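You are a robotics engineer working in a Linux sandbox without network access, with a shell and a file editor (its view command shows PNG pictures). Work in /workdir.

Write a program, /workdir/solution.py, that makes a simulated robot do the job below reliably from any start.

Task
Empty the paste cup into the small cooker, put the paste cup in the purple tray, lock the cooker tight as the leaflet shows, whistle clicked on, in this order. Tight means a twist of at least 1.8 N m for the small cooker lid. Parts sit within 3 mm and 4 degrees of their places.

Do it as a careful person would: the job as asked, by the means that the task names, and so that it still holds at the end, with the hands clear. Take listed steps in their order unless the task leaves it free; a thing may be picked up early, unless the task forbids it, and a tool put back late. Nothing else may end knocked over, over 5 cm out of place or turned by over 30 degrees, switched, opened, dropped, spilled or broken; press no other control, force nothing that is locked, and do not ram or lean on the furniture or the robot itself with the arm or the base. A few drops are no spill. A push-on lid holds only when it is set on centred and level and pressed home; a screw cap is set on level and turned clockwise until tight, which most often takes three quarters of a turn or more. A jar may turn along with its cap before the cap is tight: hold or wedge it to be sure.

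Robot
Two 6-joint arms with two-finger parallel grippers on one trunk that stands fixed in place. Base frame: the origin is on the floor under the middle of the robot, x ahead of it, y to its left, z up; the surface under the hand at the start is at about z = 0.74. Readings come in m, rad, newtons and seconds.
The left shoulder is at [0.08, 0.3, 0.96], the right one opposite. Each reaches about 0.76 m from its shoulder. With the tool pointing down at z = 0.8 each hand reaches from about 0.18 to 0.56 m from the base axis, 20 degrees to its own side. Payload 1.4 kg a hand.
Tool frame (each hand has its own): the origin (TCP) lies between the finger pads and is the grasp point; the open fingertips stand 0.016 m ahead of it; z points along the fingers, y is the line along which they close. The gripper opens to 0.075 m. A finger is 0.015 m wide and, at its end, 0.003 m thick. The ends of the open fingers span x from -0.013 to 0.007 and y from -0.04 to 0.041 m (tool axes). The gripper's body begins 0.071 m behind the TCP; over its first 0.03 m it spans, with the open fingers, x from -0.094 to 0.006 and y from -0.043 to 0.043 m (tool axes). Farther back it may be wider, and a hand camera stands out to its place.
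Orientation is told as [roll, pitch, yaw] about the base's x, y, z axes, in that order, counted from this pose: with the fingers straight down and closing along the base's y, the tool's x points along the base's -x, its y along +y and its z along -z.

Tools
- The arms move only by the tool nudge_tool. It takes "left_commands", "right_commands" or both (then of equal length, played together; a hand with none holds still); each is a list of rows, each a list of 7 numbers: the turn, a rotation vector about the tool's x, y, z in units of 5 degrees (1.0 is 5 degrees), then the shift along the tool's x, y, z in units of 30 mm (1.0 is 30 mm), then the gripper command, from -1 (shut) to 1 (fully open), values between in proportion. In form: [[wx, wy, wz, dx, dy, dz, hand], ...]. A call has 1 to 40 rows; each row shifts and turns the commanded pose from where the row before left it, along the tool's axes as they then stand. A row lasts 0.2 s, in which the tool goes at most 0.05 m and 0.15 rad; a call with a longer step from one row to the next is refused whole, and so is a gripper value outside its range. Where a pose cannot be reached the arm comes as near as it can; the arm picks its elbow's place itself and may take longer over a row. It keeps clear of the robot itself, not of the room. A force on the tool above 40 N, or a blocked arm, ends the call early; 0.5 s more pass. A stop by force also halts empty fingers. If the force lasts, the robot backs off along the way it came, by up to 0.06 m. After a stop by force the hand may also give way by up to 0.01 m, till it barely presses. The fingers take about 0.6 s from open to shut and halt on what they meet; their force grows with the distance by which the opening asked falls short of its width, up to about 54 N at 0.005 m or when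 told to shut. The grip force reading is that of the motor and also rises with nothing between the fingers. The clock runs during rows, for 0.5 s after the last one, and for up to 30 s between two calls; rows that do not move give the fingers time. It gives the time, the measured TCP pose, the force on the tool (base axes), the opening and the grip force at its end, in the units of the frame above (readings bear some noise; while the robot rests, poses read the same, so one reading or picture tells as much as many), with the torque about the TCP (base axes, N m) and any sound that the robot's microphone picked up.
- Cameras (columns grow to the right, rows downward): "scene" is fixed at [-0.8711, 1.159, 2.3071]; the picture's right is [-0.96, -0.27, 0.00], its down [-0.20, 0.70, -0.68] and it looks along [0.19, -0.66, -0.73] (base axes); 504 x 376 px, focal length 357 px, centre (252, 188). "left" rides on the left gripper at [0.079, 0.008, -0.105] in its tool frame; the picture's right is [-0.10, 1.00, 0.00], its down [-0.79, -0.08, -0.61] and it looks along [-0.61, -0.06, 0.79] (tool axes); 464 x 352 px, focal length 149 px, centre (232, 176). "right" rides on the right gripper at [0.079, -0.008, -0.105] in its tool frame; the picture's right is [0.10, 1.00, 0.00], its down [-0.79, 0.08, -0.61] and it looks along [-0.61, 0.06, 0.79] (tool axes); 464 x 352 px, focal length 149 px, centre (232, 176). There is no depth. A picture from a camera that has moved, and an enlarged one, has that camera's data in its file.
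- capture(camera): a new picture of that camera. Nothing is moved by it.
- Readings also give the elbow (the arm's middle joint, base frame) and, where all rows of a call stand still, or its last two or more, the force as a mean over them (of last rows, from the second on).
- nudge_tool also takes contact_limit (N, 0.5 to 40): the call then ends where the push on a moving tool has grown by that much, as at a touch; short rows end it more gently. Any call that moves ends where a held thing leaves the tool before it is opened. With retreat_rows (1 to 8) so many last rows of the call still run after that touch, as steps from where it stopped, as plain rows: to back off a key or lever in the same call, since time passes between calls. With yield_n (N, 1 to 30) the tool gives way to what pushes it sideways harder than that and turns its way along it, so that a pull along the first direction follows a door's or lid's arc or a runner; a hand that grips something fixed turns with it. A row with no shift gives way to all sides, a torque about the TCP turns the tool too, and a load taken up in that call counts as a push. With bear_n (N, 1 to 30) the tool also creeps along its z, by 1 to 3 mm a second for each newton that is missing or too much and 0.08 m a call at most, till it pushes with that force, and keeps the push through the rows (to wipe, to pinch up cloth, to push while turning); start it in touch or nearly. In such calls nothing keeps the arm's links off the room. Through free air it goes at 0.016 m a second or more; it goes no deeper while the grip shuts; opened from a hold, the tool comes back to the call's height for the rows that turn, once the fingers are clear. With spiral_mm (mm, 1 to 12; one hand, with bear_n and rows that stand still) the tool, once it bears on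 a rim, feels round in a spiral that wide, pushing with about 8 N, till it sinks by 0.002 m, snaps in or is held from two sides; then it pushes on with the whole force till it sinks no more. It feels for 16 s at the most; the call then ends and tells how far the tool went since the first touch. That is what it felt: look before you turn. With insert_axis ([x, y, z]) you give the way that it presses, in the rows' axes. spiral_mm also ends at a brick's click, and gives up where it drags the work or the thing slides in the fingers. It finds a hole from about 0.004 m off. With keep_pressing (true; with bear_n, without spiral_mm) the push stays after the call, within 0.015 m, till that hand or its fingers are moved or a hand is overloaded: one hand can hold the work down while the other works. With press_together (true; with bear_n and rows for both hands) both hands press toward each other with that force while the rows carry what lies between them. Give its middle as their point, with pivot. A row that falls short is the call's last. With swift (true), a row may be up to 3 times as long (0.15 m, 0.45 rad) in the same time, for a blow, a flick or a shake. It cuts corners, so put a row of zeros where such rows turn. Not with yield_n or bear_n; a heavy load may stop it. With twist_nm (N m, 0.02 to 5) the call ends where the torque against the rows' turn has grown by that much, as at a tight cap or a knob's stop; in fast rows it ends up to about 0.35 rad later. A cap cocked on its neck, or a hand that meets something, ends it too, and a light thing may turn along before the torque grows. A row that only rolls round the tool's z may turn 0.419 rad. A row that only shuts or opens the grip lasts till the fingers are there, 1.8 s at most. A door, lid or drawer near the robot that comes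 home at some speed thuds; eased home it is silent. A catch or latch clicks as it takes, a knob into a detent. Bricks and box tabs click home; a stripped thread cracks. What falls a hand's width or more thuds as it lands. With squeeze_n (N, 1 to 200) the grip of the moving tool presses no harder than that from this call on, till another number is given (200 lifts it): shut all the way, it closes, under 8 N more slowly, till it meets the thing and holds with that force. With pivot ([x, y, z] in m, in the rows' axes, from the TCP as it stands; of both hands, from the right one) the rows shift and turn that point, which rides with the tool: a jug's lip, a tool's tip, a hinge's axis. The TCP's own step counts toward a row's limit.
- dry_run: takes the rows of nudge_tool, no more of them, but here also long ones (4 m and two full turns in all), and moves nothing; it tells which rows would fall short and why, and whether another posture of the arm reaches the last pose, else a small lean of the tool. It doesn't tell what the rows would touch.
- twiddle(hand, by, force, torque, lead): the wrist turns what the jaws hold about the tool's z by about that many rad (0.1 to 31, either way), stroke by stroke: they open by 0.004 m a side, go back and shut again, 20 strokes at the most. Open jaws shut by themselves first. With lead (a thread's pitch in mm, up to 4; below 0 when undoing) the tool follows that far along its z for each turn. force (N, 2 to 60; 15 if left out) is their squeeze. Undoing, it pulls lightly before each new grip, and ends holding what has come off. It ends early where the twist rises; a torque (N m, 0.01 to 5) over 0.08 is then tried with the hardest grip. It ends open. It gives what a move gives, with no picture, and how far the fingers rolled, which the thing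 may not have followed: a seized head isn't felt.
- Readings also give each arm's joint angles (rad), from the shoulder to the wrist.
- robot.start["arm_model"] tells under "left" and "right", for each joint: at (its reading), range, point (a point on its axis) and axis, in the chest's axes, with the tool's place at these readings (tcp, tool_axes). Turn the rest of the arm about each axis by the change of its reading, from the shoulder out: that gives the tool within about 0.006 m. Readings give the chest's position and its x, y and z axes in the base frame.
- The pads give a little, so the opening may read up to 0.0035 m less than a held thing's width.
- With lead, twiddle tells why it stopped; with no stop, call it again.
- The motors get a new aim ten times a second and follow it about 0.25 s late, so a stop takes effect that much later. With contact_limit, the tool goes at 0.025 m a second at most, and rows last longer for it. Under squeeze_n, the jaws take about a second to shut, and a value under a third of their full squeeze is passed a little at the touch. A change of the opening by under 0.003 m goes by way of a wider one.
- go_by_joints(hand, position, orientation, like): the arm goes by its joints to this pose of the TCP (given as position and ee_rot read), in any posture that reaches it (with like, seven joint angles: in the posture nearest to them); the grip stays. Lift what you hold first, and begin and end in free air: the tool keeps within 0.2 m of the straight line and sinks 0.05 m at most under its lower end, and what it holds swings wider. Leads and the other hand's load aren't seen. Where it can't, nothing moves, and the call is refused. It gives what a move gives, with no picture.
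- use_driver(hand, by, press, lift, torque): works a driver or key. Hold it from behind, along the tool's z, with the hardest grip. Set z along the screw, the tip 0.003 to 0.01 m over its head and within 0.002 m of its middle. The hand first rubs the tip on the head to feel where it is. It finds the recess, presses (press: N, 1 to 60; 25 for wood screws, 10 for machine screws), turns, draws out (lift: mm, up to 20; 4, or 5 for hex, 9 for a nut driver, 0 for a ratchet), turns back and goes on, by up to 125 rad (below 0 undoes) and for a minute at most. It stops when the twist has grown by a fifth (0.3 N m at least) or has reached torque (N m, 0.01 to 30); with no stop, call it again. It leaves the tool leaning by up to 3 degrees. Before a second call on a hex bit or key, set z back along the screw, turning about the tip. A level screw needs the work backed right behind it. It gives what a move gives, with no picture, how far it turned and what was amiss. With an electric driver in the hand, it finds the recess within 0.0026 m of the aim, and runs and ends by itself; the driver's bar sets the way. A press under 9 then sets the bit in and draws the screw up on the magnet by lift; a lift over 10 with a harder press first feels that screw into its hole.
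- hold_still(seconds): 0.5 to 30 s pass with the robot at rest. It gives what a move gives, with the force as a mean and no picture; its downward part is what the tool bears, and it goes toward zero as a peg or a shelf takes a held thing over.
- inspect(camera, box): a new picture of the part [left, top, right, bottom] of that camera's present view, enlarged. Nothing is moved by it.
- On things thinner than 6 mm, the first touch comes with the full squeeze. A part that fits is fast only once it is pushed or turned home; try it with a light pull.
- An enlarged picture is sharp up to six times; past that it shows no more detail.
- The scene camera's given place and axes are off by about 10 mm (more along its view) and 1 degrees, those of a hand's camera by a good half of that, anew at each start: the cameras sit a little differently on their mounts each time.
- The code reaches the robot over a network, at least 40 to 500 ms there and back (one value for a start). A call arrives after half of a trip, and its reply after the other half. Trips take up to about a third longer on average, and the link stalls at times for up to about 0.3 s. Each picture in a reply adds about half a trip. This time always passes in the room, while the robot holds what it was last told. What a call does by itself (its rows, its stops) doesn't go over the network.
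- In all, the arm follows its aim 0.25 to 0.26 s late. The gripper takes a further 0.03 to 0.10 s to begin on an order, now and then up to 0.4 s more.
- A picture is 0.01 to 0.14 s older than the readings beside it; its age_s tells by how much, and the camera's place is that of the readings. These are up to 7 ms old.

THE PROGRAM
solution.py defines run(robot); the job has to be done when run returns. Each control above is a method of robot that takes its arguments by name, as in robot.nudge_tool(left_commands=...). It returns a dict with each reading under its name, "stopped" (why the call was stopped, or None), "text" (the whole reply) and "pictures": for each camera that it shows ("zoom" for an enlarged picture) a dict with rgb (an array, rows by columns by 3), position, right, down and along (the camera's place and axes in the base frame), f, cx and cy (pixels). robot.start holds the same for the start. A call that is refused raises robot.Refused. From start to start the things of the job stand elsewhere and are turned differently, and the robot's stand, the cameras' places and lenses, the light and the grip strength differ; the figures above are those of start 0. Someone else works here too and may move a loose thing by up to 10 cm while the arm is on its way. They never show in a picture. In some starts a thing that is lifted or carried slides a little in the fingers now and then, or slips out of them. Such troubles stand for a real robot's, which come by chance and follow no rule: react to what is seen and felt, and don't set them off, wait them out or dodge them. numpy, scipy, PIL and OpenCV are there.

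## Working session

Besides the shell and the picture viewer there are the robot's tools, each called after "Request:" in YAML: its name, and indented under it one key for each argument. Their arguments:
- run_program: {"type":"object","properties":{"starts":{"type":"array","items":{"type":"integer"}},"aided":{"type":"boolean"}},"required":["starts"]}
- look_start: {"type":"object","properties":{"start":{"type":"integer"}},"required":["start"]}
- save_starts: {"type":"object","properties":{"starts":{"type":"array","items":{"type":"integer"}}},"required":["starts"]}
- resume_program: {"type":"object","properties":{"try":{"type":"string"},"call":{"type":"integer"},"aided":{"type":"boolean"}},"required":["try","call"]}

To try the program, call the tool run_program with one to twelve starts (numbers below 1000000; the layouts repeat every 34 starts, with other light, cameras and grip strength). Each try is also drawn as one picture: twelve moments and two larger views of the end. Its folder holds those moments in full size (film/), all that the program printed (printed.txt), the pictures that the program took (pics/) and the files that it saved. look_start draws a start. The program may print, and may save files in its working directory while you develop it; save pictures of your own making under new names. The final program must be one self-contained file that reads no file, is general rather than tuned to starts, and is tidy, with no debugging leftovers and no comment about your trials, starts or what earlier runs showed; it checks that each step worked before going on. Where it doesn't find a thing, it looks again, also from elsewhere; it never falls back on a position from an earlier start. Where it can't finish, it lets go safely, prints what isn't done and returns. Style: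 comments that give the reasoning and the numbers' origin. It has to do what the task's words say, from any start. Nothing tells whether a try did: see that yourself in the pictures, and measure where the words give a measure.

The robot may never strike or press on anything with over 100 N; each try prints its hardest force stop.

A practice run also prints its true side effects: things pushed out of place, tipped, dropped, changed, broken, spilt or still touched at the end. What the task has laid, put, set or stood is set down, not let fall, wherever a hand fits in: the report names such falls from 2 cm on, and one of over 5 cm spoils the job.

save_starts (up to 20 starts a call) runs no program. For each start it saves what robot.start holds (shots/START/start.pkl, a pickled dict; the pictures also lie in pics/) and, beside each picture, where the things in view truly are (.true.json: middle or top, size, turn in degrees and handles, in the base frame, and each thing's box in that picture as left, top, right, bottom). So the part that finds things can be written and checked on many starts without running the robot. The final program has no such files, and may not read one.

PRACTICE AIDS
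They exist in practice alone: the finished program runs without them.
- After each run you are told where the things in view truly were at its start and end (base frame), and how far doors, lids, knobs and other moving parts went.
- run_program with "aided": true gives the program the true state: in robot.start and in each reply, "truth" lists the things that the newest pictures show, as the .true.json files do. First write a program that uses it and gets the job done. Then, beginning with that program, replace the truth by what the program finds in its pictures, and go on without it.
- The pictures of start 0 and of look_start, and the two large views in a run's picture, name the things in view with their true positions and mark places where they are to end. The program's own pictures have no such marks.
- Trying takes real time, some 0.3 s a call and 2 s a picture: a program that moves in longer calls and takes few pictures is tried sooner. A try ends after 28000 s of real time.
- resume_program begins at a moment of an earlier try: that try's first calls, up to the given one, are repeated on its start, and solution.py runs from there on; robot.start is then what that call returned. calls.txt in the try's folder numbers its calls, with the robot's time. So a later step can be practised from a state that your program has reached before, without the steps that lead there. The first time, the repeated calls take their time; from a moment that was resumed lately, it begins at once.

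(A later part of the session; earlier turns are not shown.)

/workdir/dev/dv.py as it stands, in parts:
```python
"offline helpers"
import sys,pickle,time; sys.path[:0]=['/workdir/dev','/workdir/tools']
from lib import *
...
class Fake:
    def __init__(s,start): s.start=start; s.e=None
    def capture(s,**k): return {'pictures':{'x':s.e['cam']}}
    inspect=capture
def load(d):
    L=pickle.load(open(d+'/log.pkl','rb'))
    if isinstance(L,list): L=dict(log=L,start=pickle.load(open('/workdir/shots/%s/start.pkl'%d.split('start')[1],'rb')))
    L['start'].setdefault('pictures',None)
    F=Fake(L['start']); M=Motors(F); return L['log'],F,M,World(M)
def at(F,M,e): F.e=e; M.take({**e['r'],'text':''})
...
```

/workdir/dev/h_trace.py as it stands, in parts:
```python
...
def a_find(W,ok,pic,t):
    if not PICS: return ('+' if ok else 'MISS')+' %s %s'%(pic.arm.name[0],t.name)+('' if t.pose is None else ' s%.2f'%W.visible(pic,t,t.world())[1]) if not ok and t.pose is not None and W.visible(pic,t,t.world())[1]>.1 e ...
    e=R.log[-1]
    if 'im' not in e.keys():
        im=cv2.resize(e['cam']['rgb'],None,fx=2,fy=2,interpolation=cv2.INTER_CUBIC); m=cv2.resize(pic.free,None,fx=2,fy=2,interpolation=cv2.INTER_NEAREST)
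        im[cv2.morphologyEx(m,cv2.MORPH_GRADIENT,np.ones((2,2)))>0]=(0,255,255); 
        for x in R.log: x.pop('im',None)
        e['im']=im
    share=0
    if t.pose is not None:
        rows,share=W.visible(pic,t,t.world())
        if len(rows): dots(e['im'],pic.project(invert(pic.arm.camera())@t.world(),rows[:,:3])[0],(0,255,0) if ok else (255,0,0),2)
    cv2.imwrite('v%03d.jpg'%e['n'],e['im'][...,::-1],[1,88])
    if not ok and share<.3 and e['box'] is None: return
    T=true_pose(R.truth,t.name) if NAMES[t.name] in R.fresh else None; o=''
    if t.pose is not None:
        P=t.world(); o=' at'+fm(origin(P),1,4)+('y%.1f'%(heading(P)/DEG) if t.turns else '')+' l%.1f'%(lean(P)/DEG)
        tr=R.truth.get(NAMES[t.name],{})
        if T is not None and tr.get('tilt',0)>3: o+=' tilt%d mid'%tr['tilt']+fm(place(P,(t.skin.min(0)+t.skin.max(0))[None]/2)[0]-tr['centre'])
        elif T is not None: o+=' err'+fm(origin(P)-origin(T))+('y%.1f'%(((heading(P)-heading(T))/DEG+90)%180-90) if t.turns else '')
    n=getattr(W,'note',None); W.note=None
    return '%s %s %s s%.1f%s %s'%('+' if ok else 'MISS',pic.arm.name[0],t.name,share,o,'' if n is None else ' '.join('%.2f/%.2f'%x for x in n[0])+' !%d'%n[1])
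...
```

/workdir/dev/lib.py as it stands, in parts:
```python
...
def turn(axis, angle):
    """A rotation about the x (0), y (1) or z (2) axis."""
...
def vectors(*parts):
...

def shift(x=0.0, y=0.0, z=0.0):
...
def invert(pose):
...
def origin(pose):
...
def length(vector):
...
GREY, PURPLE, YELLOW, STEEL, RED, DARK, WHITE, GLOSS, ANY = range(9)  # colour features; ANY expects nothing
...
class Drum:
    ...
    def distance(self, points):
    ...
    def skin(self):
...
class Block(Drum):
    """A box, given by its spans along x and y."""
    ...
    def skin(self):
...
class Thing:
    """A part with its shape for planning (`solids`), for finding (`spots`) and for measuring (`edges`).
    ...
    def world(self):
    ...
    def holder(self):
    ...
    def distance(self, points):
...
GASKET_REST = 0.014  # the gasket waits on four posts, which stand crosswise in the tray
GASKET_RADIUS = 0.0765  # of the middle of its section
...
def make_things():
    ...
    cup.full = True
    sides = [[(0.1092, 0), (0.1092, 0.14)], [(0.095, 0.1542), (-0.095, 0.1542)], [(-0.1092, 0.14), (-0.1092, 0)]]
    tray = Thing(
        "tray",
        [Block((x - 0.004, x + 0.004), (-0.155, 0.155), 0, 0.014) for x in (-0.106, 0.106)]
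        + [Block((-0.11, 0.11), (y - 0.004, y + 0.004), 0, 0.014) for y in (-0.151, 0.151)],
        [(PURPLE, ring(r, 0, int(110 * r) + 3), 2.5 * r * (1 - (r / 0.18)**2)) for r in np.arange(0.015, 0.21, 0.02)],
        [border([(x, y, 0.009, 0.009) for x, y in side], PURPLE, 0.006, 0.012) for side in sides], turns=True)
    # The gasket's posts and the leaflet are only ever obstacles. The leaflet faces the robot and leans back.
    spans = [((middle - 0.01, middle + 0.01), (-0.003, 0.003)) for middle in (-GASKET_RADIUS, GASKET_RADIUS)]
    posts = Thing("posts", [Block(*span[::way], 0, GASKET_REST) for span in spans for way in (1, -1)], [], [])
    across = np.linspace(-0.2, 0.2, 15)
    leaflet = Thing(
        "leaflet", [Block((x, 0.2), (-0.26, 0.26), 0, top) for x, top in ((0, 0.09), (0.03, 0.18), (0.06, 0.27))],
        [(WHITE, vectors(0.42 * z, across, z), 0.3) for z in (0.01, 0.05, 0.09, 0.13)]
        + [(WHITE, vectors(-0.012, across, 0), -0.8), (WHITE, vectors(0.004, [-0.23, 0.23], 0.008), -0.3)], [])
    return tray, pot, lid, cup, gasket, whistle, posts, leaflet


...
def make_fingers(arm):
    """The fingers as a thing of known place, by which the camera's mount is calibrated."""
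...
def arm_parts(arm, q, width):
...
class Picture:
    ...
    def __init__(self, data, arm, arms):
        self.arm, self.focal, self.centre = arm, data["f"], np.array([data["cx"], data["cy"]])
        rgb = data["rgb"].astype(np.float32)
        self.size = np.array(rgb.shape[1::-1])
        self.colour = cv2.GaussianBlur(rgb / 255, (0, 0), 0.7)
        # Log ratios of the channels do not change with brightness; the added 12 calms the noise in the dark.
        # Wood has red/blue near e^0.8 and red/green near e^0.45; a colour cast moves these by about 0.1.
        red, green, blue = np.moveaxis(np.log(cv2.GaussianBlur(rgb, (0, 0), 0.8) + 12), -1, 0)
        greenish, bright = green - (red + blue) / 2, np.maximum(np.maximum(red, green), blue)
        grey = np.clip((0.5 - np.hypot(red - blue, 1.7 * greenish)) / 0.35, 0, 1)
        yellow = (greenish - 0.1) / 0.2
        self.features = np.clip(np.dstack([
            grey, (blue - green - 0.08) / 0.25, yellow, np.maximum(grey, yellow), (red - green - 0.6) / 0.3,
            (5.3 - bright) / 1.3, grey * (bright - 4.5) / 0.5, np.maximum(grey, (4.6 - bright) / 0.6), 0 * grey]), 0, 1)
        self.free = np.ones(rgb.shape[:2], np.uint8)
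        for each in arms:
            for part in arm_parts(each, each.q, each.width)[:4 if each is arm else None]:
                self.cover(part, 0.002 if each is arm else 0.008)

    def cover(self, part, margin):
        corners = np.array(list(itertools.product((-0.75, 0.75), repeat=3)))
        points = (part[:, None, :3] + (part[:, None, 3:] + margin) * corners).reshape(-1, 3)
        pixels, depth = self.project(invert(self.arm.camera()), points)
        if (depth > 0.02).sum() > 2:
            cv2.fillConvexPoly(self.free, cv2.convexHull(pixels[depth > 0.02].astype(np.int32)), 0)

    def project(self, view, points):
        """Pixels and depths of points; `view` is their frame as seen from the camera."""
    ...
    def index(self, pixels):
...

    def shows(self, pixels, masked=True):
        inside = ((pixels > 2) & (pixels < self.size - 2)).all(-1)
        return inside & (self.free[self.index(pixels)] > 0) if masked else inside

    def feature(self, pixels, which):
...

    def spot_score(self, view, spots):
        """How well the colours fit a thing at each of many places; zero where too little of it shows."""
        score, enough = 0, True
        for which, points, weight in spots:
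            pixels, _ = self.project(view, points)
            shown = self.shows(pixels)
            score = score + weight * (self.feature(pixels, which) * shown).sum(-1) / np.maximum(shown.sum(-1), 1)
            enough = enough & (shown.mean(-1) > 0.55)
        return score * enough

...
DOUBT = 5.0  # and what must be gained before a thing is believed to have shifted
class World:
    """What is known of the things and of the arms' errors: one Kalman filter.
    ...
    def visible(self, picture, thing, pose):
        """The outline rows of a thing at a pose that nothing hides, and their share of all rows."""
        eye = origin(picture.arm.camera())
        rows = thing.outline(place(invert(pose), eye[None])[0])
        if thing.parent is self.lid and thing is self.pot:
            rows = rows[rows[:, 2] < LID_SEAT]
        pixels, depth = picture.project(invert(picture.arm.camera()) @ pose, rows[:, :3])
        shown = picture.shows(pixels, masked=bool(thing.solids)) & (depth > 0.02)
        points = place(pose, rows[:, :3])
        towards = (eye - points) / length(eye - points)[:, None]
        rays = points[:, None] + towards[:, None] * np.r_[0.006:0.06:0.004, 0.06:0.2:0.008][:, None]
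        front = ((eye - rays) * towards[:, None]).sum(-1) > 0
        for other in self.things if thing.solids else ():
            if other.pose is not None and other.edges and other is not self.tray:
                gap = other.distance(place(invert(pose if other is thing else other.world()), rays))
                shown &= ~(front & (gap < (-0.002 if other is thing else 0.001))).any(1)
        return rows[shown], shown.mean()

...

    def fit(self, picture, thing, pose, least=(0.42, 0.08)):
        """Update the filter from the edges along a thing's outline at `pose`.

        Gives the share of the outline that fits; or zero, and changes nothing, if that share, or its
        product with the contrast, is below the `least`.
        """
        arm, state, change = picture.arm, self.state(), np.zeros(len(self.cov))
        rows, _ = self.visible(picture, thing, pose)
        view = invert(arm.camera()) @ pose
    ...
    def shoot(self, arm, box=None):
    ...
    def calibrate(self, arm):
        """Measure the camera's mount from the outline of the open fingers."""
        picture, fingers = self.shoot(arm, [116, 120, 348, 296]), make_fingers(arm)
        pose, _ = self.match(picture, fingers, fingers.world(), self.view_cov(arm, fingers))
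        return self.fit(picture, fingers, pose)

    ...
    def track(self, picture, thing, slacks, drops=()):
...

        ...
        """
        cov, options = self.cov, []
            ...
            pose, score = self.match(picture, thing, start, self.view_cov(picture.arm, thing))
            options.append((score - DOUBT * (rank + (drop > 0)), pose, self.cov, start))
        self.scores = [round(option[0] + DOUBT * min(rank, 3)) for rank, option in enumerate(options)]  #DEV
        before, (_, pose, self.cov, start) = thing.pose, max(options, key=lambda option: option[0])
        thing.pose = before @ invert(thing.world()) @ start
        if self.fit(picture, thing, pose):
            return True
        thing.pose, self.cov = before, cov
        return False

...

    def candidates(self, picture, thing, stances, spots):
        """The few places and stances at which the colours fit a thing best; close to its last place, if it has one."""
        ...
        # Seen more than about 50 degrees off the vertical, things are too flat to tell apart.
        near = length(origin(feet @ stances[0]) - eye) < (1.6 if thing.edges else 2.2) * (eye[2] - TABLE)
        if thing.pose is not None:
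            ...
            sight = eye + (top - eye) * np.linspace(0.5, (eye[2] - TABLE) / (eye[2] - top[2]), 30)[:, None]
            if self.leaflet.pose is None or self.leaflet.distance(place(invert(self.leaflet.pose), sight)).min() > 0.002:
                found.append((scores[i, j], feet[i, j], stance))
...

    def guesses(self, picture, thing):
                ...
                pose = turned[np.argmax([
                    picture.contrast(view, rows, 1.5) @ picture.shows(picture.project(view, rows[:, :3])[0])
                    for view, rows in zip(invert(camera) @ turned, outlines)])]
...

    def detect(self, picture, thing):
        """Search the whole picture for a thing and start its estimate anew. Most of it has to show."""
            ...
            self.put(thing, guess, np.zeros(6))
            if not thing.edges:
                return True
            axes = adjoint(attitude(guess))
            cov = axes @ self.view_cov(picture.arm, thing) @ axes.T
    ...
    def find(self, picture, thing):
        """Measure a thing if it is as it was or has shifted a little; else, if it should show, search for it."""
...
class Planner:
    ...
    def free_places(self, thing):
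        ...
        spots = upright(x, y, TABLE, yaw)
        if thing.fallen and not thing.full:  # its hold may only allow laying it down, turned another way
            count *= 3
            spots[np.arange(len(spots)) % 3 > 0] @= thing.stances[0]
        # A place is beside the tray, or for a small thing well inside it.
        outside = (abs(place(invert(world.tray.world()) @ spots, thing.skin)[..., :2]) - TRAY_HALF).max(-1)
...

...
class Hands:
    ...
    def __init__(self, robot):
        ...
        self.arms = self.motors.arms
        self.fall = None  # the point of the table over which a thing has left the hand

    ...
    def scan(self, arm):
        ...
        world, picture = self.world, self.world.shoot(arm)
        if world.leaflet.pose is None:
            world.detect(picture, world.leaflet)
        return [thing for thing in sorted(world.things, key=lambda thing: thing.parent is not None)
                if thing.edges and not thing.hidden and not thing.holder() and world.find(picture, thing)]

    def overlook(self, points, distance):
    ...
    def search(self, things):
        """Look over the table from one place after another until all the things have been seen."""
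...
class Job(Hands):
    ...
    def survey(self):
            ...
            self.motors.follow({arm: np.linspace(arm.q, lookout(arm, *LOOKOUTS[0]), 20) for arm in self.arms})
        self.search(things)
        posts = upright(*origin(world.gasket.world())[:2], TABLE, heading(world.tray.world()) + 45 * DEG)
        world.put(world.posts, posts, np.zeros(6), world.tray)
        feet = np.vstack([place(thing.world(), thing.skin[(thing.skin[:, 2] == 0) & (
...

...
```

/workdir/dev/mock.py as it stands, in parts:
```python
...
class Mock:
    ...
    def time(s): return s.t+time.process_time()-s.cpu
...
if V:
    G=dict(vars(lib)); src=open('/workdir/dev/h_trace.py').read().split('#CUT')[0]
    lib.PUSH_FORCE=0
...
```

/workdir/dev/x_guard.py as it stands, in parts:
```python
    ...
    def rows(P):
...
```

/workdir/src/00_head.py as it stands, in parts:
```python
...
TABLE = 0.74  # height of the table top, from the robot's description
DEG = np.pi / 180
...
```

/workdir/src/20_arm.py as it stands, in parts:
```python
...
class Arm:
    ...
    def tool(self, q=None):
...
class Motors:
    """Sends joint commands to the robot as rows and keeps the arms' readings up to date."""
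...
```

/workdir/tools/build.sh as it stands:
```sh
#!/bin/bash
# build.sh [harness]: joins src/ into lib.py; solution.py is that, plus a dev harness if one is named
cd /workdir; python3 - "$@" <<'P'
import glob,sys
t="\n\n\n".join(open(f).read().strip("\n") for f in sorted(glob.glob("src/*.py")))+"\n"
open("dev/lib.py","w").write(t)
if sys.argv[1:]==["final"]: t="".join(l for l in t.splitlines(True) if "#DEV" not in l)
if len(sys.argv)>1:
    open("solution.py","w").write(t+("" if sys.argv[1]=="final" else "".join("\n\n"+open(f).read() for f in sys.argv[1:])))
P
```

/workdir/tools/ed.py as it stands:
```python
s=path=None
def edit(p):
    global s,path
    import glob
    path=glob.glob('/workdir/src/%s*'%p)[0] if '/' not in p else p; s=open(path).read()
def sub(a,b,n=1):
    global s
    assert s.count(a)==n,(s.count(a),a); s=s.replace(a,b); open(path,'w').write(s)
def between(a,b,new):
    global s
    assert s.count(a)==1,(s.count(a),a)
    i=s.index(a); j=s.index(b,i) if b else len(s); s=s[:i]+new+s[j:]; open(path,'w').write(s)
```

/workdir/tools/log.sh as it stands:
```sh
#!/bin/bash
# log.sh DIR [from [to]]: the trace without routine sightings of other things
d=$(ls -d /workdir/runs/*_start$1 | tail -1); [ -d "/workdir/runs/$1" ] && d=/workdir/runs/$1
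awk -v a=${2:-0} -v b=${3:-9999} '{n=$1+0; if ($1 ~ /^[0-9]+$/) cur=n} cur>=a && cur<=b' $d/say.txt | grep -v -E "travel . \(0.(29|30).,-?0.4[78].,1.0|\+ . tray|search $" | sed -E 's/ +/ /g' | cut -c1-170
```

View /workdir/tmp/m.png

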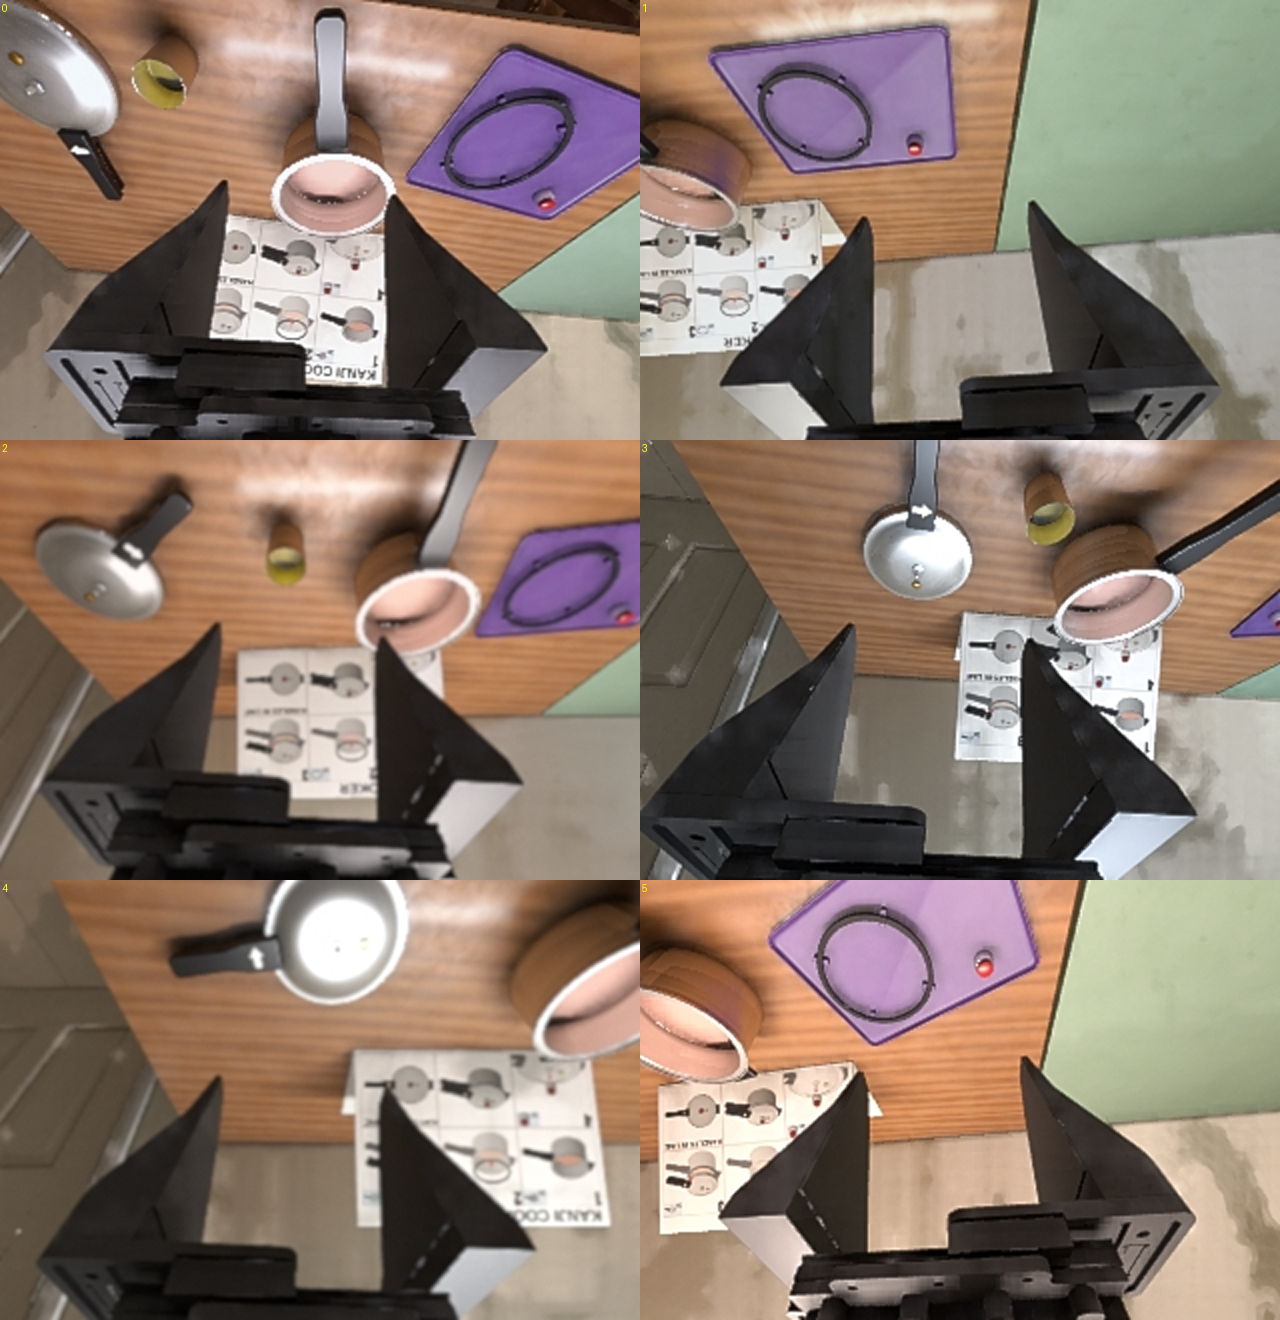

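```bash
cd /workdir; cat > tmp/e.py <<'P'
from ed import *
edit('30')
between('''    # The gasket's posts and the leaflet are only''','''    return tray, pot''','''    # The gasket's posts and the leaflet are only ever obstacles. The leaflet is a tent card that faces the robot.
    spans = [((middle - 0.01, middle + 0.01), (-0.003, 0.003)) for middle in (-GASKET_RADIUS, GASKET_RADIUS)]
    posts = Thing("posts", [Block(*span[::way], 0, GASKET_REST) for span in spans for way in (1, -1)], [], [])

    def face(ys, zs):
        return vectors(0.364 * np.array(zs)[:, None], ys, np.array(zs)[:, None]).reshape(-1, 3)
    across, upward = np.linspace(-0.2, 0.2, 12), np.linspace(0.01, 0.25, 8)
    leaflet = Thing(
        "leaflet", [Block((x, 0.2), (-0.24, 0.24), 0, top) for x, top in ((-0.005, 0.09), (0.025, 0.18), (0.055, 0.27))],
        [(WHITE, face(across, upward), 1), (WHITE, face(across, [0.008]), 0.5), (GREY, face(across, [0]) - [0.012, 0, 0], -0.6),
         (WHITE, face([-0.2, 0.2], upward), 0.4), (WHITE, face([-0.225, 0.225], upward), -0.4)], [])
''')
sub("enough = enough & (shown.mean(-1) > 0.55)","",0)
edit('40')
sub('''        rgb = data["rgb"].astype(np.float32)
''','''        self.angles = arm.q - arm.offset
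        rgb = data["rgb"].astype(np.float32)
''')
sub('''    def spot_score(self, view, spots):
        """How well the colours fit a thing at each of many places; zero where too little of it shows."""''','''    def spot_score(self, view, spots, least=0.55):
        """How well the colours fit a thing at each of many places; zero where less than a share of it shows."""''')
sub("enough = enough & (shown.mean(-1) > 0.55)","enough = enough & (shown.mean(-1) > least)")
sub('''    def candidates(self''','''    def place_leaflet(self, pictures):
        """Put the leaflet where its colours fit best in several pictures, since glare may mislead in any one."""
        feet = shift(np.arange(0.3, 0.9, 0.01)[:, None], np.arange(-0.6, 0.6, 0.015), TABLE).reshape(-1, 4, 4)
        views = [invert(each.arm.tool(each.angles + each.arm.offset) @ each.arm.mount) @ feet for each in pictures]
        score = sum(each.spot_score(view, self.leaflet.spots, 0.15) for each, view in zip(pictures, views))
        self.leaflet.pose = feet[score.argmax()]
        self.scores = score.max() / len(pictures), score[length(origin(feet - self.leaflet.pose)) > 0.1].max() / len(pictures)  #DEV

    def candidates(self''')
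sub("< (1.6 if thing.edges else 2.2) * (eye[2] - TABLE)","< 1.6 * (eye[2] - TABLE)")
sub('''            if not thing.edges:
                return True
''','')
sub("if self.leaflet.pose is None or self.leaflet.distance(","if self.leaflet.distance(")
edit('60')
sub('''        if world.leaflet.pose is None:
            world.detect(picture, world.leaflet)
        return [thing for thing in sorted(world.things, key=lambda thing: thing.parent is not None)
                if thing.edges and not thing.hidden and not thing.holder() and world.find(picture, thing)]
''','''        if world.area is None:
            self.first_pictures.append(picture)
            world.place_leaflet(self.first_pictures[-4:])
        return [thing for thing in sorted(world.things, key=lambda thing: thing.parent is not None)
                if thing.edges and not thing.hidden and not thing.holder() and world.find(picture, thing)]
''')
sub('''        self.fall = None  # the point''','''        self.first_pictures = []
        self.fall = None  # the point''')
edit('70')
sub('''        self.search(things)
''','''        self.search(things)
        world.place_leaflet(self.first_pictures[-4:])  # again, now that the things have calibrated the arms
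''')
P
PYTHONPATH=tools python3 tmp/e.py; tools/build.sh
cat > dev/t_leaf.py <<'P'
import sys,glob; sys.path[:0]=['/workdir/dev']
from dv import *
seen=set()
for d in sorted(glob.glob('/workdir/runs/0[23]*'))[::-1]:
    try: L=pickle.load(open(d+'/log.pkl','rb'))
    except Exception: continue
    k=d.split('start')[1]
    if len(L['log'])<5 or L['log'][0]['n']!=1 or k in seen or not L['log'][1]['box'] or (len(sys.argv)>1 and int(k)%2!=int(sys.argv[1])): continue
    seen.add(k)
    tr=[e['truth']['leaflet'] for e in L['log'] if 'leaflet' in e['truth']]
    if not tr: continue
    L['start']['pictures']=None; F=Fake(L['start']); M=Motors(F); W=World(M)
    for e in L['log'][:2]: at(F,M,e); W.calibrate(M.arms[e['h']=='right'])
    o=[]; P=[]; seenT=set(); E=lambda:'(%.0f,%.0f)%.2f/%.2f'%(*(origin(W.leaflet.pose)[:2]-tr[0]['centre'][:2]+[.0965,0])*1e3,*W.scores)
    for e in L['log'][2:6]:
        if e['box']: continue
        at(F,M,e); pic=W.shoot(M.arms[e['h']=='right']); P.append(pic); t0=time.time(); W.place_leaflet(P); t0=time.time()-t0
        o.append(e['h'][0]+E()); seenT|={t for t in W.things[:6] if W.find(pic,t)}
        if len(seenT)==6: break
    W.place_leaflet(P); print(d[-11:],' '.join(o),'END',E(),len(seenT),'%.1fs'%t0,flush=True)
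P
export OMP_NUM_THREADS=1; python3 dev/t_leaf.py 0 > tmp/a.txt & python3 dev/t_leaf.py 1 > tmp/b.txt; wait; cat tmp/a.txt tmp/b.txt
```

```text
038_start18 r(-20,-5)1.40/1.04 l(-0,10)1.35/0.99 END (10,-5)1.39/1.00 6 0.5s
038_start16 r(20,5)1.60/1.42 l(-0,5)1.34/1.16 r(10,5)1.49/1.03 l(10,5)1.47/1.04 END (10,5)1.48/1.04 6 1.0s
038_start10 r(-10,-25)1.29/1.00 l(10,-10)1.35/0.93 END (10,5)1.33/0.94 6 0.4s
/031_start8 r(44,-8)1.57/1.16 l(64,-8)1.30/1.08 END (14,7)1.55/1.12 6 0.5s
/031_start4 r(-0,15)1.47/1.23 l(20,15)1.35/1.06 r(10,15)1.42/1.03 l(-0,15)1.43/1.03 END (-0,15)1.41/1.01 6 0.9s
/031_start2 r(10,5)1.57/1.26 END (10,5)1.61/1.25 6 0.2s
031_start12 r(-10,-10)1.45/1.05 l(10,5)1.32/0.96 END (10,5)1.35/0.99 6 0.5s
/030_start6 r(70,10)1.34/1.12 l(10,10)1.44/0.99 r(10,10)1.48/0.96 l(10,10)1.47/1.06 END (10,10)1.48/1.05 6 1.0s
030_start22 r(10,5)1.60/1.21 l(20,5)1.33/1.05 END (20,5)1.42/1.10 6 0.5s
030_start14 r(47,-11)1.61/1.17 l(27,-11)1.23/0.99 END (7,4)1.53/1.06 6 0.5s
/030_start0 r(-0,5)1.50/1.18 l(70,-10)1.28/1.13 r(-0,5)1.50/1.08 END (10,5)1.52/1.12 6 0.8s
022_start28 r(10,15)1.76/1.25 r(-0,15)1.69/1.12 END (-0,15)1.78/1.08 2 0.4s
038_start19 r(39,8)1.63/1.15 l(-1,8)1.48/0.95 r(9,-52)1.13/0.98 l(-1,8)1.13/0.97 END (-1,8)1.14/0.96 6 0.9s
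038_start17 r(20,-15)1.35/1.12 l(-0,-15)1.31/1.02 r(-0,0)1.45/1.01 END (-0,0)1.44/1.04 6 0.7s
038_start15 r(30,-10)1.48/1.13 l(10,-25)1.20/0.96 r(10,35)1.28/1.09 l(-0,20)1.26/1.03 END (-0,20)1.27/1.04 6 1.0s
038_start13 r(10,15)1.46/1.19 l(10,15)1.22/1.11 r(20,0)1.49/1.08 l(10,0)1.47/1.00 END (10,0)1.47/1.07 5 1.0s
038_start11 r(36,72)1.31/1.08 l(6,12)1.30/1.14 r(16,12)1.48/1.06 END (6,12)1.50/1.20 6 0.6s
/031_start7 r(-40,-10)1.28/1.12 l(30,35)1.13/0.95 r(-0,35)1.18/0.97 l(-0,35)1.18/0.93 END (-0,35)1.18/0.92 6 1.0s
/031_start5 r(99,16)1.42/1.18 l(9,31)1.19/1.03 r(19,1)1.37/0.98 l(-1,1)1.44/1.00 END (-1,1)1.43/1.00 5 1.0s
/030_start9 r(30,20)1.57/1.35 l(10,5)1.46/1.14 END (10,5)1.55/1.12 6 0.5s
/030_start3 r(-40,-25)1.34/1.16 l(20,5)1.39/1.04 END (10,5)1.43/1.06 6 0.4s
/030_start1 r(-10,10)1.55/1.09 l(-0,10)1.51/1.01 r(10,55)1.29/1.25 l(10,55)1.28/1.25 END (-0,55)1.26/1.21 6 1.0s
```

```bash
cd /workdir; sed -i 's/for x, top in ((-0.005, 0.09), (0.025, 0.18), (0.055, 0.27))/for x, top in ((-0.012, 0.09), (0.02, 0.18), (0.05, 0.27))/' src/30_things.py; tools/build.sh; tools/log.sh 038_start17 8 21 2>/dev/null | grep -E "cup|jaws|travel"; python3 dev/replay.py 038_start17 empty_cup 28 cup -v 13,17,20,28 2>&1 | tail -6
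```

```text
 9 26.7 travel l (0.353,-0.272,0.897) t54 miss(-0.2,-0.1,0.0,0.5,-0.3,-0.0)
 10 26.7 + l cup s0.8 at(0.3574,-0.2725,0.7400) l0.1 err(2.4,0.5,-0.0) 0.96/0.29 !1
 12 29.9 + l cup s0.9 at(0.3576,-0.2728,0.7399) l0.1 err(2.6,0.2,-0.1) 0.98/0.83 !2
 14 34.2 jaws l 0 -> 52.5
 16 36.9 + l cup s0.4 at(0.3554,-0.2664,0.7841) l1.8 err(2.4,1.6,2.1) 1.00/0.44 !1
 17 43.0 travel l (0.487,-0.104,0.905) t55 miss(0.3,0.5,-0.1,0.0,0.5,0.1)
 18 48.5 travel r (0.498,-0.375,0.963) t54 miss(0.1,0.0,-0.2,-0.3,-0.6,0.3)
 20 51.5 + l cup s0.4 at(0.5029,-0.0825,0.8788) l29.6 tilt30 mid(1.1,0.2,-1.9) 1.00/0.42 !0
10 + l cup s0.8 err(2.4,0.5,-0.1) l0.1/0 0.96/0.29 !1 [24, 25] 0.2s
12 + l cup s0.9 err(2.6,0.2,-0.1) l0.1/0 1.00/0.83 !2 [40, 43] 0.2s
16 + l cup* s0.4 err(2.4,1.6,1.2) l1.8/2 1.00/0.44 !1 [40, 40, 41, 40, 5, 6] 0.4s
20 + l cup* s0.4 err(12.9,13.5,-1.0) l29.6/30 1.00/0.42 !0 [24, 25, 24, 22, 9, 1] 0.4s
28 + l cup* s0.3 err(1.6,1.0,-16.7) l10.9/3 0.47/0.26 !5 [0, 0, 0, 0, 17, 9] 0.3s
```

View /workdir/tmp/m.png

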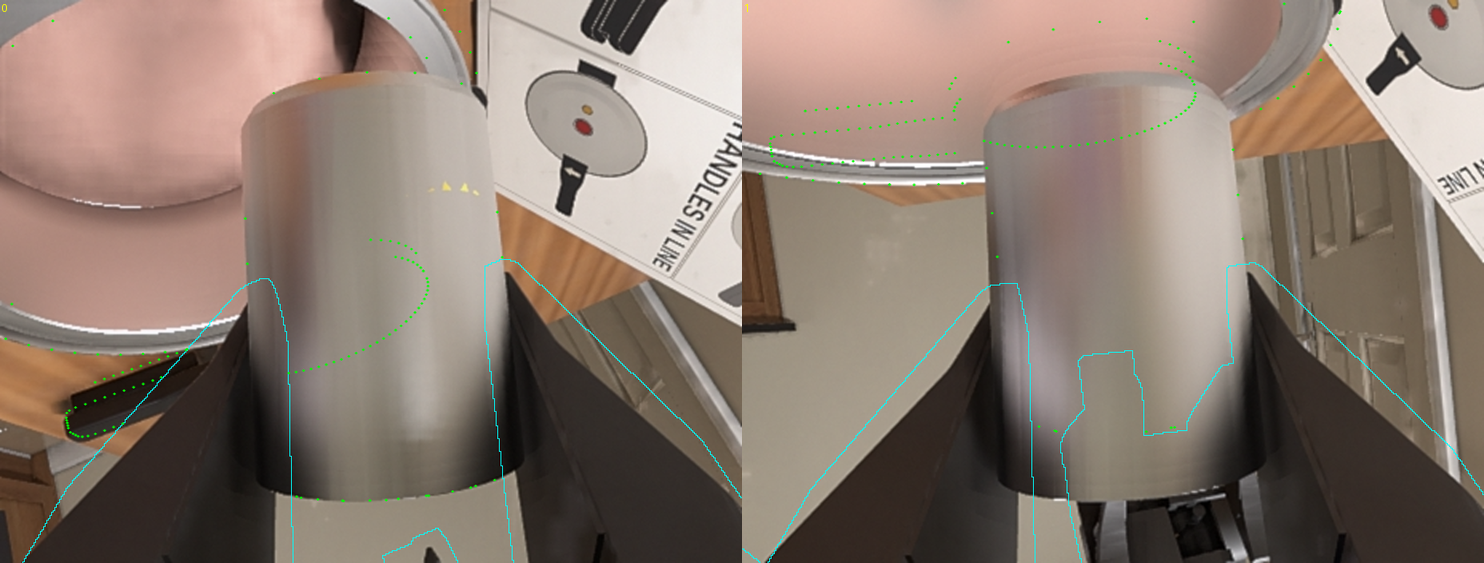

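```bash
cd /workdir; cat > tmp/e.py <<'P'
from ed import *
edit('40')
sub('''        self.free = np.ones(rgb.shape[:2], np.uint8)
        for each in arms:
            for part in arm_parts(each, each.q, each.width)[:4 if each is arm else None]:
                self.cover(part, 0.002 if each is arm else 0.008)

    def cover(self, part, margin):
''','''        self.free = np.full(rgb.shape[:2], np.inf, np.float32)  # the depth up to which each pixel's view is free
        for each in arms:
            for part in arm_parts(each, each.q, each.width)[:4 if each is arm else None]:
                self.cover(part, 0.002 if each is arm else 0.008)

    def cover(self, part, margin):
''')
sub('''            cv2.fillConvexPoly(self.free, cv2.convexHull(pixels[depth > 0.02].astype(np.int32)), 0)
''','''            hull = cv2.convexHull(pixels[depth > 0.02].astype(np.int32))
            covered = cv2.fillConvexPoly(np.zeros(self.free.shape, np.uint8), hull, 1) > 0
            self.free[covered] = np.minimum(self.free[covered], depth.min())
''')
sub('''    def shows(self, pixels, masked=True):
        inside = ((pixels > 2) & (pixels < self.size - 2)).all(-1)
        return inside & (self.free[self.index(pixels)] > 0) if masked else inside
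''','''    def shows(self, pixels, depth):
        return ((pixels > 2) & (pixels < self.size - 2)).all(-1) & (depth > 0.02) & (depth < self.free[self.index(pixels)])
''')
sub('''            pixels, _ = self.project(view, points)
            shown = self.shows(pixels)
''','''            pixels, depth = self.project(view, points)
            shown = self.shows(pixels, depth)
''')
sub('''        shown = picture.shows(pixels, masked=bool(thing.solids)) & (depth > 0.02)
''','''        shown = picture.shows(pixels, depth)
''')
sub("picture.shows(picture.project(view, rows[:, :3])[0])","picture.shows(*picture.project(view, rows[:, :3]))")
sub('''        picture, fingers = self.shoot(arm, [116, 120, 348, 296]), make_fingers(arm)
''','''        picture, fingers = self.shoot(arm, [116, 120, 348, 296]), make_fingers(arm)
        picture.free[:] = np.inf
''')
sub('''            options.append((score - DOUBT * (rank + (drop > 0)), pose, self.cov, start))''','''            options.append((score - DOUBT * (rank + (drop > 0)), pose, self.cov, start, rank))''')
sub('''        before, (_, pose, self.cov, start) = thing.pose, max(options, key=lambda option: option[0])
''','''        before, (_, pose, self.cov, start, rank) = thing.pose, max(options, key=lambda option: option[0])
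''')
sub('''        if self.fit(picture, thing, pose):
            return True
        thing.pose, self.cov = before, cov''','''        if self.fit(picture, thing, pose, (0.42 if rank < 2 else 0.62, 0.08)):
            return True
        thing.pose, self.cov = before, cov''')
sub("def fit(self, picture, thing, pose, least=(0.42, 0.08)):","def fit(self, picture, thing, pose, least):")
sub("return self.fit(picture, fingers, pose)","return self.fit(picture, fingers, pose, (0.42, 0.08))")
edit('50')
sub('''        if thing.fallen and not thing.full:  # its hold may only allow laying it down, turned another way
            count *= 3
            spots[np.arange(len(spots)) % 3 > 0] @= thing.stances[0]
''','''        # A tall thing that has swung in the fingers may have to be set down leaning, and then rights itself.
        # The hold of one that had fallen may only allow laying it down, turned another way.
        stances = [np.eye(4)] + [shift(z=0.2 * thing.skin[0, 0]) @ turn(1, 12 * DEG)] * bool(thing.side)
        stances += [thing.stances[0]] * 2 if thing.fallen and not thing.full else []
        spots, count = spots @ np.resize(stances, spots.shape), count * len(stances)
''')
for f in ('dev/h_trace.py','dev/dv.py'):
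    edit(f); sub("cv2.resize(pic.free,","cv2.resize(np.isinf(pic.free).astype(np.uint8),")
P
PYTHONPATH=tools python3 tmp/e.py; tools/build.sh;  python3 dev/replay.py 038_start17 empty_cup 28 cup 2>&1 | tail -3;  python3 dev/replay.py 031_start4 empty_cup 22 cup 2>&1 | tail -2; tools/log.sh 038_start15 75 146 2>/dev/null | grep -v -E "\+ . (cup|whistle|gasket)"
```

```text
16 + l cup* s0.4 err(2.4,1.6,1.2) l1.8/2 1.00/0.44 !1 [40, 40, 41, 40, 5, 6] 0.4s
20 + l cup* s0.4 err(12.9,13.5,-1.0) l29.6/30 1.00/0.42 !0 [24, 25, 24, 22, 9, 1] 0.4s
28 + l cup* s0.4 err(1.6,0.0,0.1) l2.4/3 0.96/0.36 !0 [23, 26, 26, 23, 12, 9] 0.3s
17 + r cup* s0.4 err(10.0,2.9,26.1) l3.0/1 0.56/0.24 !5 [3, 8, 9, 18, 18, 14] 0.4s
22 + r cup* s0.4 err(3.3,-0.8,20.1) l24.1/28 0.48/0.24 !2 [10, 13, 19, 20, 18, 14] 0.4s
 75 219.2 + l pot s0.8 at(0.5577,-0.0324,0.7398)y150.3 l0.0 err(1.9,1.6,-0.2)y0.3 0.87/0.68 1.00/0.92 !1
 75 219.2 detect gasket True 0.81,0.60,0 0.78,0.61,7 l0
 75 219.2 look_at gasket
 76 235.7 travel l (0.484,0.274,0.904) t4 miss(-0.2,0.2,-0.2,0.1,0.1,-0.5)
 77 235.7 + l pot s0.4 at(0.5581,-0.0326,0.7398)y150.5 l0.0 err(2.3,1.4,-0.2)y0.5 0.58/0.28 1.00/1.03 !3
 77 235.7 seat_gasket
 77 235.7 pick left gasket 
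 78 241.0 travel l (0.468,0.386,0.881) t38 miss(-0.0,0.6,-0.7,0.0,0.4,0.1)
 79 241.0 + l pot s0.3 at(0.5581,-0.0324,0.7398)y150.6 l0.1 err(2.3,1.6,-0.2)y0.6 0.72/0.27 !2
 80 246.1 straight l to(0.466,0.384,0.791) miss(1.4,1.6,-4.0) rot(-0.3,0.3,-0.2)
 82 249.1 straight l to(0.466,0.384,0.771) miss(2.6,0.1,-1.8) rot(-0.0,-0.2,0.2)
 83 250.4 adjust(0.00,-0.59,0.00,1.22,0.16,0.00)
 84 251.8 adjust(0.00,-0.62,0.00,0.00,-0.00,0.00)
 84 251.8 settled (-0.6,0.2,-0.6)
 85 253.5 jaws l 0 -> 6.1
 86 256.5 straight l to(0.463,0.385,0.831) miss(1.4,0.4,2.0) rot(-0.1,-0.5,-0.0)
 87 256.5 carry gasket 
 88 263.3 travel l (0.575,0.043,0.922) t37 miss(0.3,-1.3,0.7,0.1,-0.7,0.2)
 89 268.2 travel r (0.421,-0.064,1.016) t36 miss(-0.4,-0.5,-1.2,0.1,0.4,0.3)
 90 268.2 + r pot s0.9 at(0.5581,-0.0321,0.7398)y150.3 l0.0 err(2.3,1.9,-0.2)y0.3 0.93/0.78 1.00/1.14 !1
 90 268.2 lower gasket goal:pot right
 92 273.6 straight l to(0.579,0.041,0.876) miss(-0.9,-0.1,1.1) rot(-0.1,0.3,-0.2)
 93 275.0 adjust(0.00,0.00,0.00,-0.16,0.14,0.00) gasket rel(1.7,-1.4,120.3) l0.9
 93 275.0 settled (-0.3,-0.2,0.0)
 94 275.0 + r pot s0.8 at(0.5581,-0.0325,0.7398)y150.3 l0.0 err(2.3,1.5,-0.2)y0.3 0.86/0.77 0.98/1.15 !2
 95 275.0 + l pot s0.5 at(0.5583,-0.0324,0.7398)y150.3 l0.1 err(2.5,1.6,-0.2)y0.3 0.89/0.64 !3
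 96 279.9 sink 14.6 gasket rel(0.2,0.7,107.4) l0.4 F(-2.2,1.5,1.6) lead(-0.0,1.6,0.1,-0.1,-0.0,-0.1) 
 96 279.9 SEATED True gasket (0.2,-0.8) up -0.1 tilt 0.4 yaw -169.8
 96 279.9 release gasket pot
 97 281.6 jaws l 13 -> 13.1
 98 284.4 straight l to(0.577,0.042,0.944) miss(-1.6,1.6,-9.0) rot(-0.2,0.8,0.2)
 99 284.4 + r pot s0.6 at(0.5584,-0.0323,0.7398)y150.5 l0.1 err(2.6,2.7,-0.2)y0.5 0.75/0.71 1.00/1.18 !1
100 284.4 + l pot s0.2 at(0.5586,-0.0327,0.7398)y150.5 l0.1 err(2.8,2.3,-0.2)y0.5 0.92/0.96 !2
100 284.4 SEATED True gasket (-0.1,-0.5) up 0.4 tilt 0.2 yaw -169.8
100 284.4 set_lid
100 284.4 pick right lid 
101 291.2 travel r (0.448,-0.444,0.879) t21 miss(0.2,0.3,0.1,0.4,0.9,-0.4)
102 291.2 + r pot s0.4 at(0.5585,-0.0326,0.7398)y149.9 l0.1 err(2.7,2.4,-0.2)y-0.1 0.63/0.35 0.77/0.52 !2
102 291.2 + r lid s0.7 at(0.4490,-0.3425,0.7401)y-90.8 l0.0 err(-0.1,2.0,0.1)y0.2 0.94/0.80 0.93/0.58 !3
102 291.2 MISS r whistle s0.9 at(0.5751,0.4076,0.7440) l0.2 err(1.1,2.6,-0.0) 0.40/0.11 !7
103 295.7 straight r to(0.448,-0.448,0.820) miss(2.0,0.7,-1.7) rot(0.1,-0.2,-0.1)
104 295.7 + r lid s0.6 at(0.4491,-0.3428,0.7401)y-90.7 l0.0 err(0.0,1.8,0.1)y0.3 0.88/0.82 1.00/0.70 !2
105 299.1 straight r to(0.448,-0.448,0.771) miss(1.6,0.2,-0.5) rot(-0.0,-0.1,-0.1)
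105 299.1 settled (0.1,-0.8,-0.2)
106 300.9 jaws r 0 -> 38.7
107 303.8 straight r to(0.449,-0.447,0.830) miss(-4.5,2.0,-10.7) rot(-1.6,-0.7,0.6)
107 303.8 carry lid 
109 315.9 travel r (0.465,-0.044,0.943) t20 miss(-0.2,-1.4,-1.2,-0.3,-0.4,-0.5)
110 320.6 travel l (0.338,0.097,1.058) t45 miss(0.2,0.0,-0.6,0.0,-0.6,1.4)
111 320.6 + l pot s0.5 at(0.5592,-0.0325,0.7398)y150.2 l0.1 err(3.5,2.5,-0.2)y0.2 0.66/0.44 0.95/1.04 !1
111 320.6 SEATED True gasket (-0.6,-1.3) up 0.5 tilt 0.2 yaw -169.8
111 320.6 lower lid goal:pot left
112 320.6 + l lid s0.7 at(0.5677,-0.0277,0.9144)y-173.2 l1.8 err(2.7,2.7,1.4)y-0.2 0.71/0.30 1.00/0.89 !2
113 325.9 straight r to(0.458,-0.044,0.894) miss(2.1,1.1,3.8) rot(-0.1,-0.6,0.4)
114 327.3 adjust(0.00,0.00,0.00,0.36,0.24,0.00) lid rel(3.7,2.0,125.3) l1.2 y36.3
115 328.7 adjust(0.00,0.00,0.00,0.27,0.00,0.00) lid rel(3.1,1.8,125.0) l1.3 y36.2
115 328.7 settled (0.7,0.1,0.5)
116 328.7 + l pot s0.4 at(0.5588,-0.0322,0.7398)y150.2 l0.1 err(3.0,2.8,-0.2)y0.2 0.71/0.58 0.98/1.01 !8
116 328.7 + l lid s0.7 at(0.5610,-0.0301,0.8625)y-173.6 l1.4 err(2.8,3.3,-0.5)y0.4 0.89/0.39 0.98/0.92 !3
117 332.8 sink 25.3 lid rel(-1.0,-0.1,103.0) l3.0 y36.3 F(-2.8,-0.3,-2.0) lead(0.0,1.8,-0.2,0.2,-0.0,0.1) 
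118 334.8 lean -0.0 lid rel(-1.8,-0.8,98.2) l3.5 y36.2 F(-2.4,-2.2,-0.7) 
119 336.6 jaws r 46 -> 45.5 lid rel(-2.0,-1.0,98.1) l3.5 y36.1
120 336.6 MISS l lid s0.6 at(0.5569,-0.0332,0.8379)y-173.6 l3.5 tilt49 mid(55.5,65.3,60.6) 0.60/0.41 0.29/0.12 !1
120 336.6 + l pot s0.3 at(0.5589,-0.0322,0.7397)y150.3 l0.1 err(3.1,2.8,-0.3)y0.3 0.68/0.31 0.98/0.99 !0
121 340.1 jaws r 0 -> 0.0 lid rel(-1.9,-0.8,98.7) l3.5 y36.1
121 340.1 TROUBLE the lid has left the hand
121 340.1 LOST lid (0.557,-0.033,0.838)
121 340.1 recover 
122 342.9 straight r to(0.455,-0.044,0.935) miss(-1.3,-4.2,4.3) rot(0.2,0.2,-0.1)
124 348.4 jaws l 75 -> 74.7
126 354.6 jaws r 75 -> 75.2
127 360.8 travel r (0.419,-0.066,0.875) t4 miss(0.3,-0.2,-0.3,0.4,0.1,0.1)
128 360.8 + r pot s0.3 at(0.5585,-0.0317,0.7397)y150.3 l0.1 err(2.7,3.3,-0.3)y0.3 0.60/0.67 1.00/1.21 !4
128 360.8 detect lid False 0.13,0.25,0 0.10,0.16,0 0.20,0.42,31 0.22,0.17,31 0.23,0.28,31
129 375.5 travel r (0.444,-0.097,1.011) t15 miss(-0.3,-0.2,-0.8,0.1,0.2,-0.5)
130 375.5 + r pot s0.7 at(0.5585,-0.0318,0.7398)y150.4 l0.1 err(2.8,3.2,-0.2)y0.4 0.65/0.55 0.98/0.90 !3
130 375.5 detect lid False 0.17,0.24,0 0.13,0.29,0 0.28,0.44,22 0.16,0.31,22 0.30,0.52,41
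131 396.0 travel l (0.442,0.160,0.932) t5 miss(0.1,0.8,-0.9,-0.8,-0.0,0.8)
132 396.0 + l pot s0.4 at(0.5585,-0.0320,0.7398)y150.1 l0.1 err(2.8,3.0,-0.2)y0.1 0.81/0.69 0.87/1.18 !3
132 396.0 detect lid False 0.12,0.26,0 0.05,0.14,0 0.45,0.47,31 0.41,0.39,31 0.28,0.06,41
133 411.9 travel r (0.440,-0.082,0.974) t15 miss(0.0,-0.1,-0.3,-0.2,0.2,-0.0)
134 411.9 + r pot s0.6 at(0.5583,-0.0322,0.7398)y150.4 l0.1 err(2.6,2.8,-0.2)y0.4 0.54/0.41 1.00/1.18 !2
134 411.9 detect lid False 0.00,0.20,0 0.13,0.21,0 0.14,0.17,0 0.18,0.30,31 0.23,0.25,31 0.34,0.33,41
135 429.4 travel r (0.328,-0.305,1.080) t20 miss(-1.0,-0.9,1.0,-0.5,-0.0,-0.9)
136 429.4 + r pot s0.6 at(0.5582,-0.0325,0.7398)y150.3 l0.1 err(2.5,2.5,-0.2)y0.3 0.43/0.30 1.00/1.03 !0
136 429.4 detect lid False 0.11,0.33,0 0.16,0.26,0 0.14,0.14,0 0.38,0.51,41 0.33,0.15,41
137 448.8 travel l (0.325,0.300,1.079) t19 miss(0.1,-0.7,0.8,0.2,-0.1,-0.3)
138 448.8 + l pot s0.6 at(0.5584,-0.0324,0.7398)y150.0 l0.1 err(2.7,2.6,-0.2)y0.0 0.61/0.33 0.93/0.99 !1
138 448.8 detect lid False 0.10,0.19,0 0.21,0.35,0 0.18,0.18,0 0.09,0.07,41 0.32,0.14,41
139 466.9 travel r (0.351,-0.097,1.053) t18 miss(0.2,-0.1,-0.4,-0.2,0.0,0.3)
140 466.9 + r pot s0.6 at(0.5578,-0.0326,0.7398)y150.0 l0.1 err(2.0,2.4,-0.2)y-0.0 0.61/0.41 1.00/1.00 !3
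140 466.9 detect lid False 0.23,0.27,0 0.08,0.18,0 0.14,0.28,0 0.40,0.39,31 0.18,0.22,41 0.18,0.24,22
141 485.3 travel l (0.350,0.102,1.050) t17 miss(0.5,0.1,-0.2,0.4,-0.5,0.6)
142 485.3 + l pot s0.6 at(0.5541,-0.0269,0.7396)y149.7 l0.4 err(-1.7,8.1,-0.4)y-0.3 0.63/0.43 0.62/0.69 !3
142 485.3 detect lid False 0.12,0.36,0 0.23,0.30,0 0.14,0.13,0 0.18,0.18,41 0.33,0.30,41 0.48,-0.10,41
143 502.9 travel r (0.441,-0.414,0.994) t11 miss(0.7,0.4,0.7,-0.5,0.2,0.9)
144 502.9 MISS r pot s0.4 at(0.5543,-0.0270,0.7397)y149.7 l0.4 err(-1.5,8.0,-0.3)y-0.3 0.38/0.10 0.62/0.63 !4
144 502.9 detect lid True 0.11,0.24,0 0.09,0.19,0 0.13,0.25,0 0.35,0.39,41 0.46,0.91,41 0.31,0.45,41 l49
144 502.9 + r lid s0.7 at(0.5088,-0.1112,0.8109)y160.0 l48.6 tilt49 mid(0.9,-0.7,0.6) 0.89/0.78 0.93/1.20 !20
144 502.9 look_at lid
145 518.7 travel r (0.420,-0.118,1.039) t15 miss(0.1,0.2,-0.5,0.2,-0.0,0.2)
146 518.7 + r pot s0.6 at(0.5586,-0.0313,0.7395)y150.2 l0.8 err(2.9,3.7,-0.5)y0.2 0.54/0.59 0.98/1.02 !2
146 518.7 + r lid s0.9 at(0.5086,-0.1049,0.8074)y163.1 l48.5 tilt49 mid(0.4,1.6,-0.2) 0.87/0.40 0.88/0.81 !13
146 518.7 set_lid
146 518.7 TROUBLE no grasp leads on with the lid
ABORTED
real 1030 s, 146 calls, 53 pictures {'inspect': 62, 'nudge_tool': 695, 'capture': 60} cpu 200
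```

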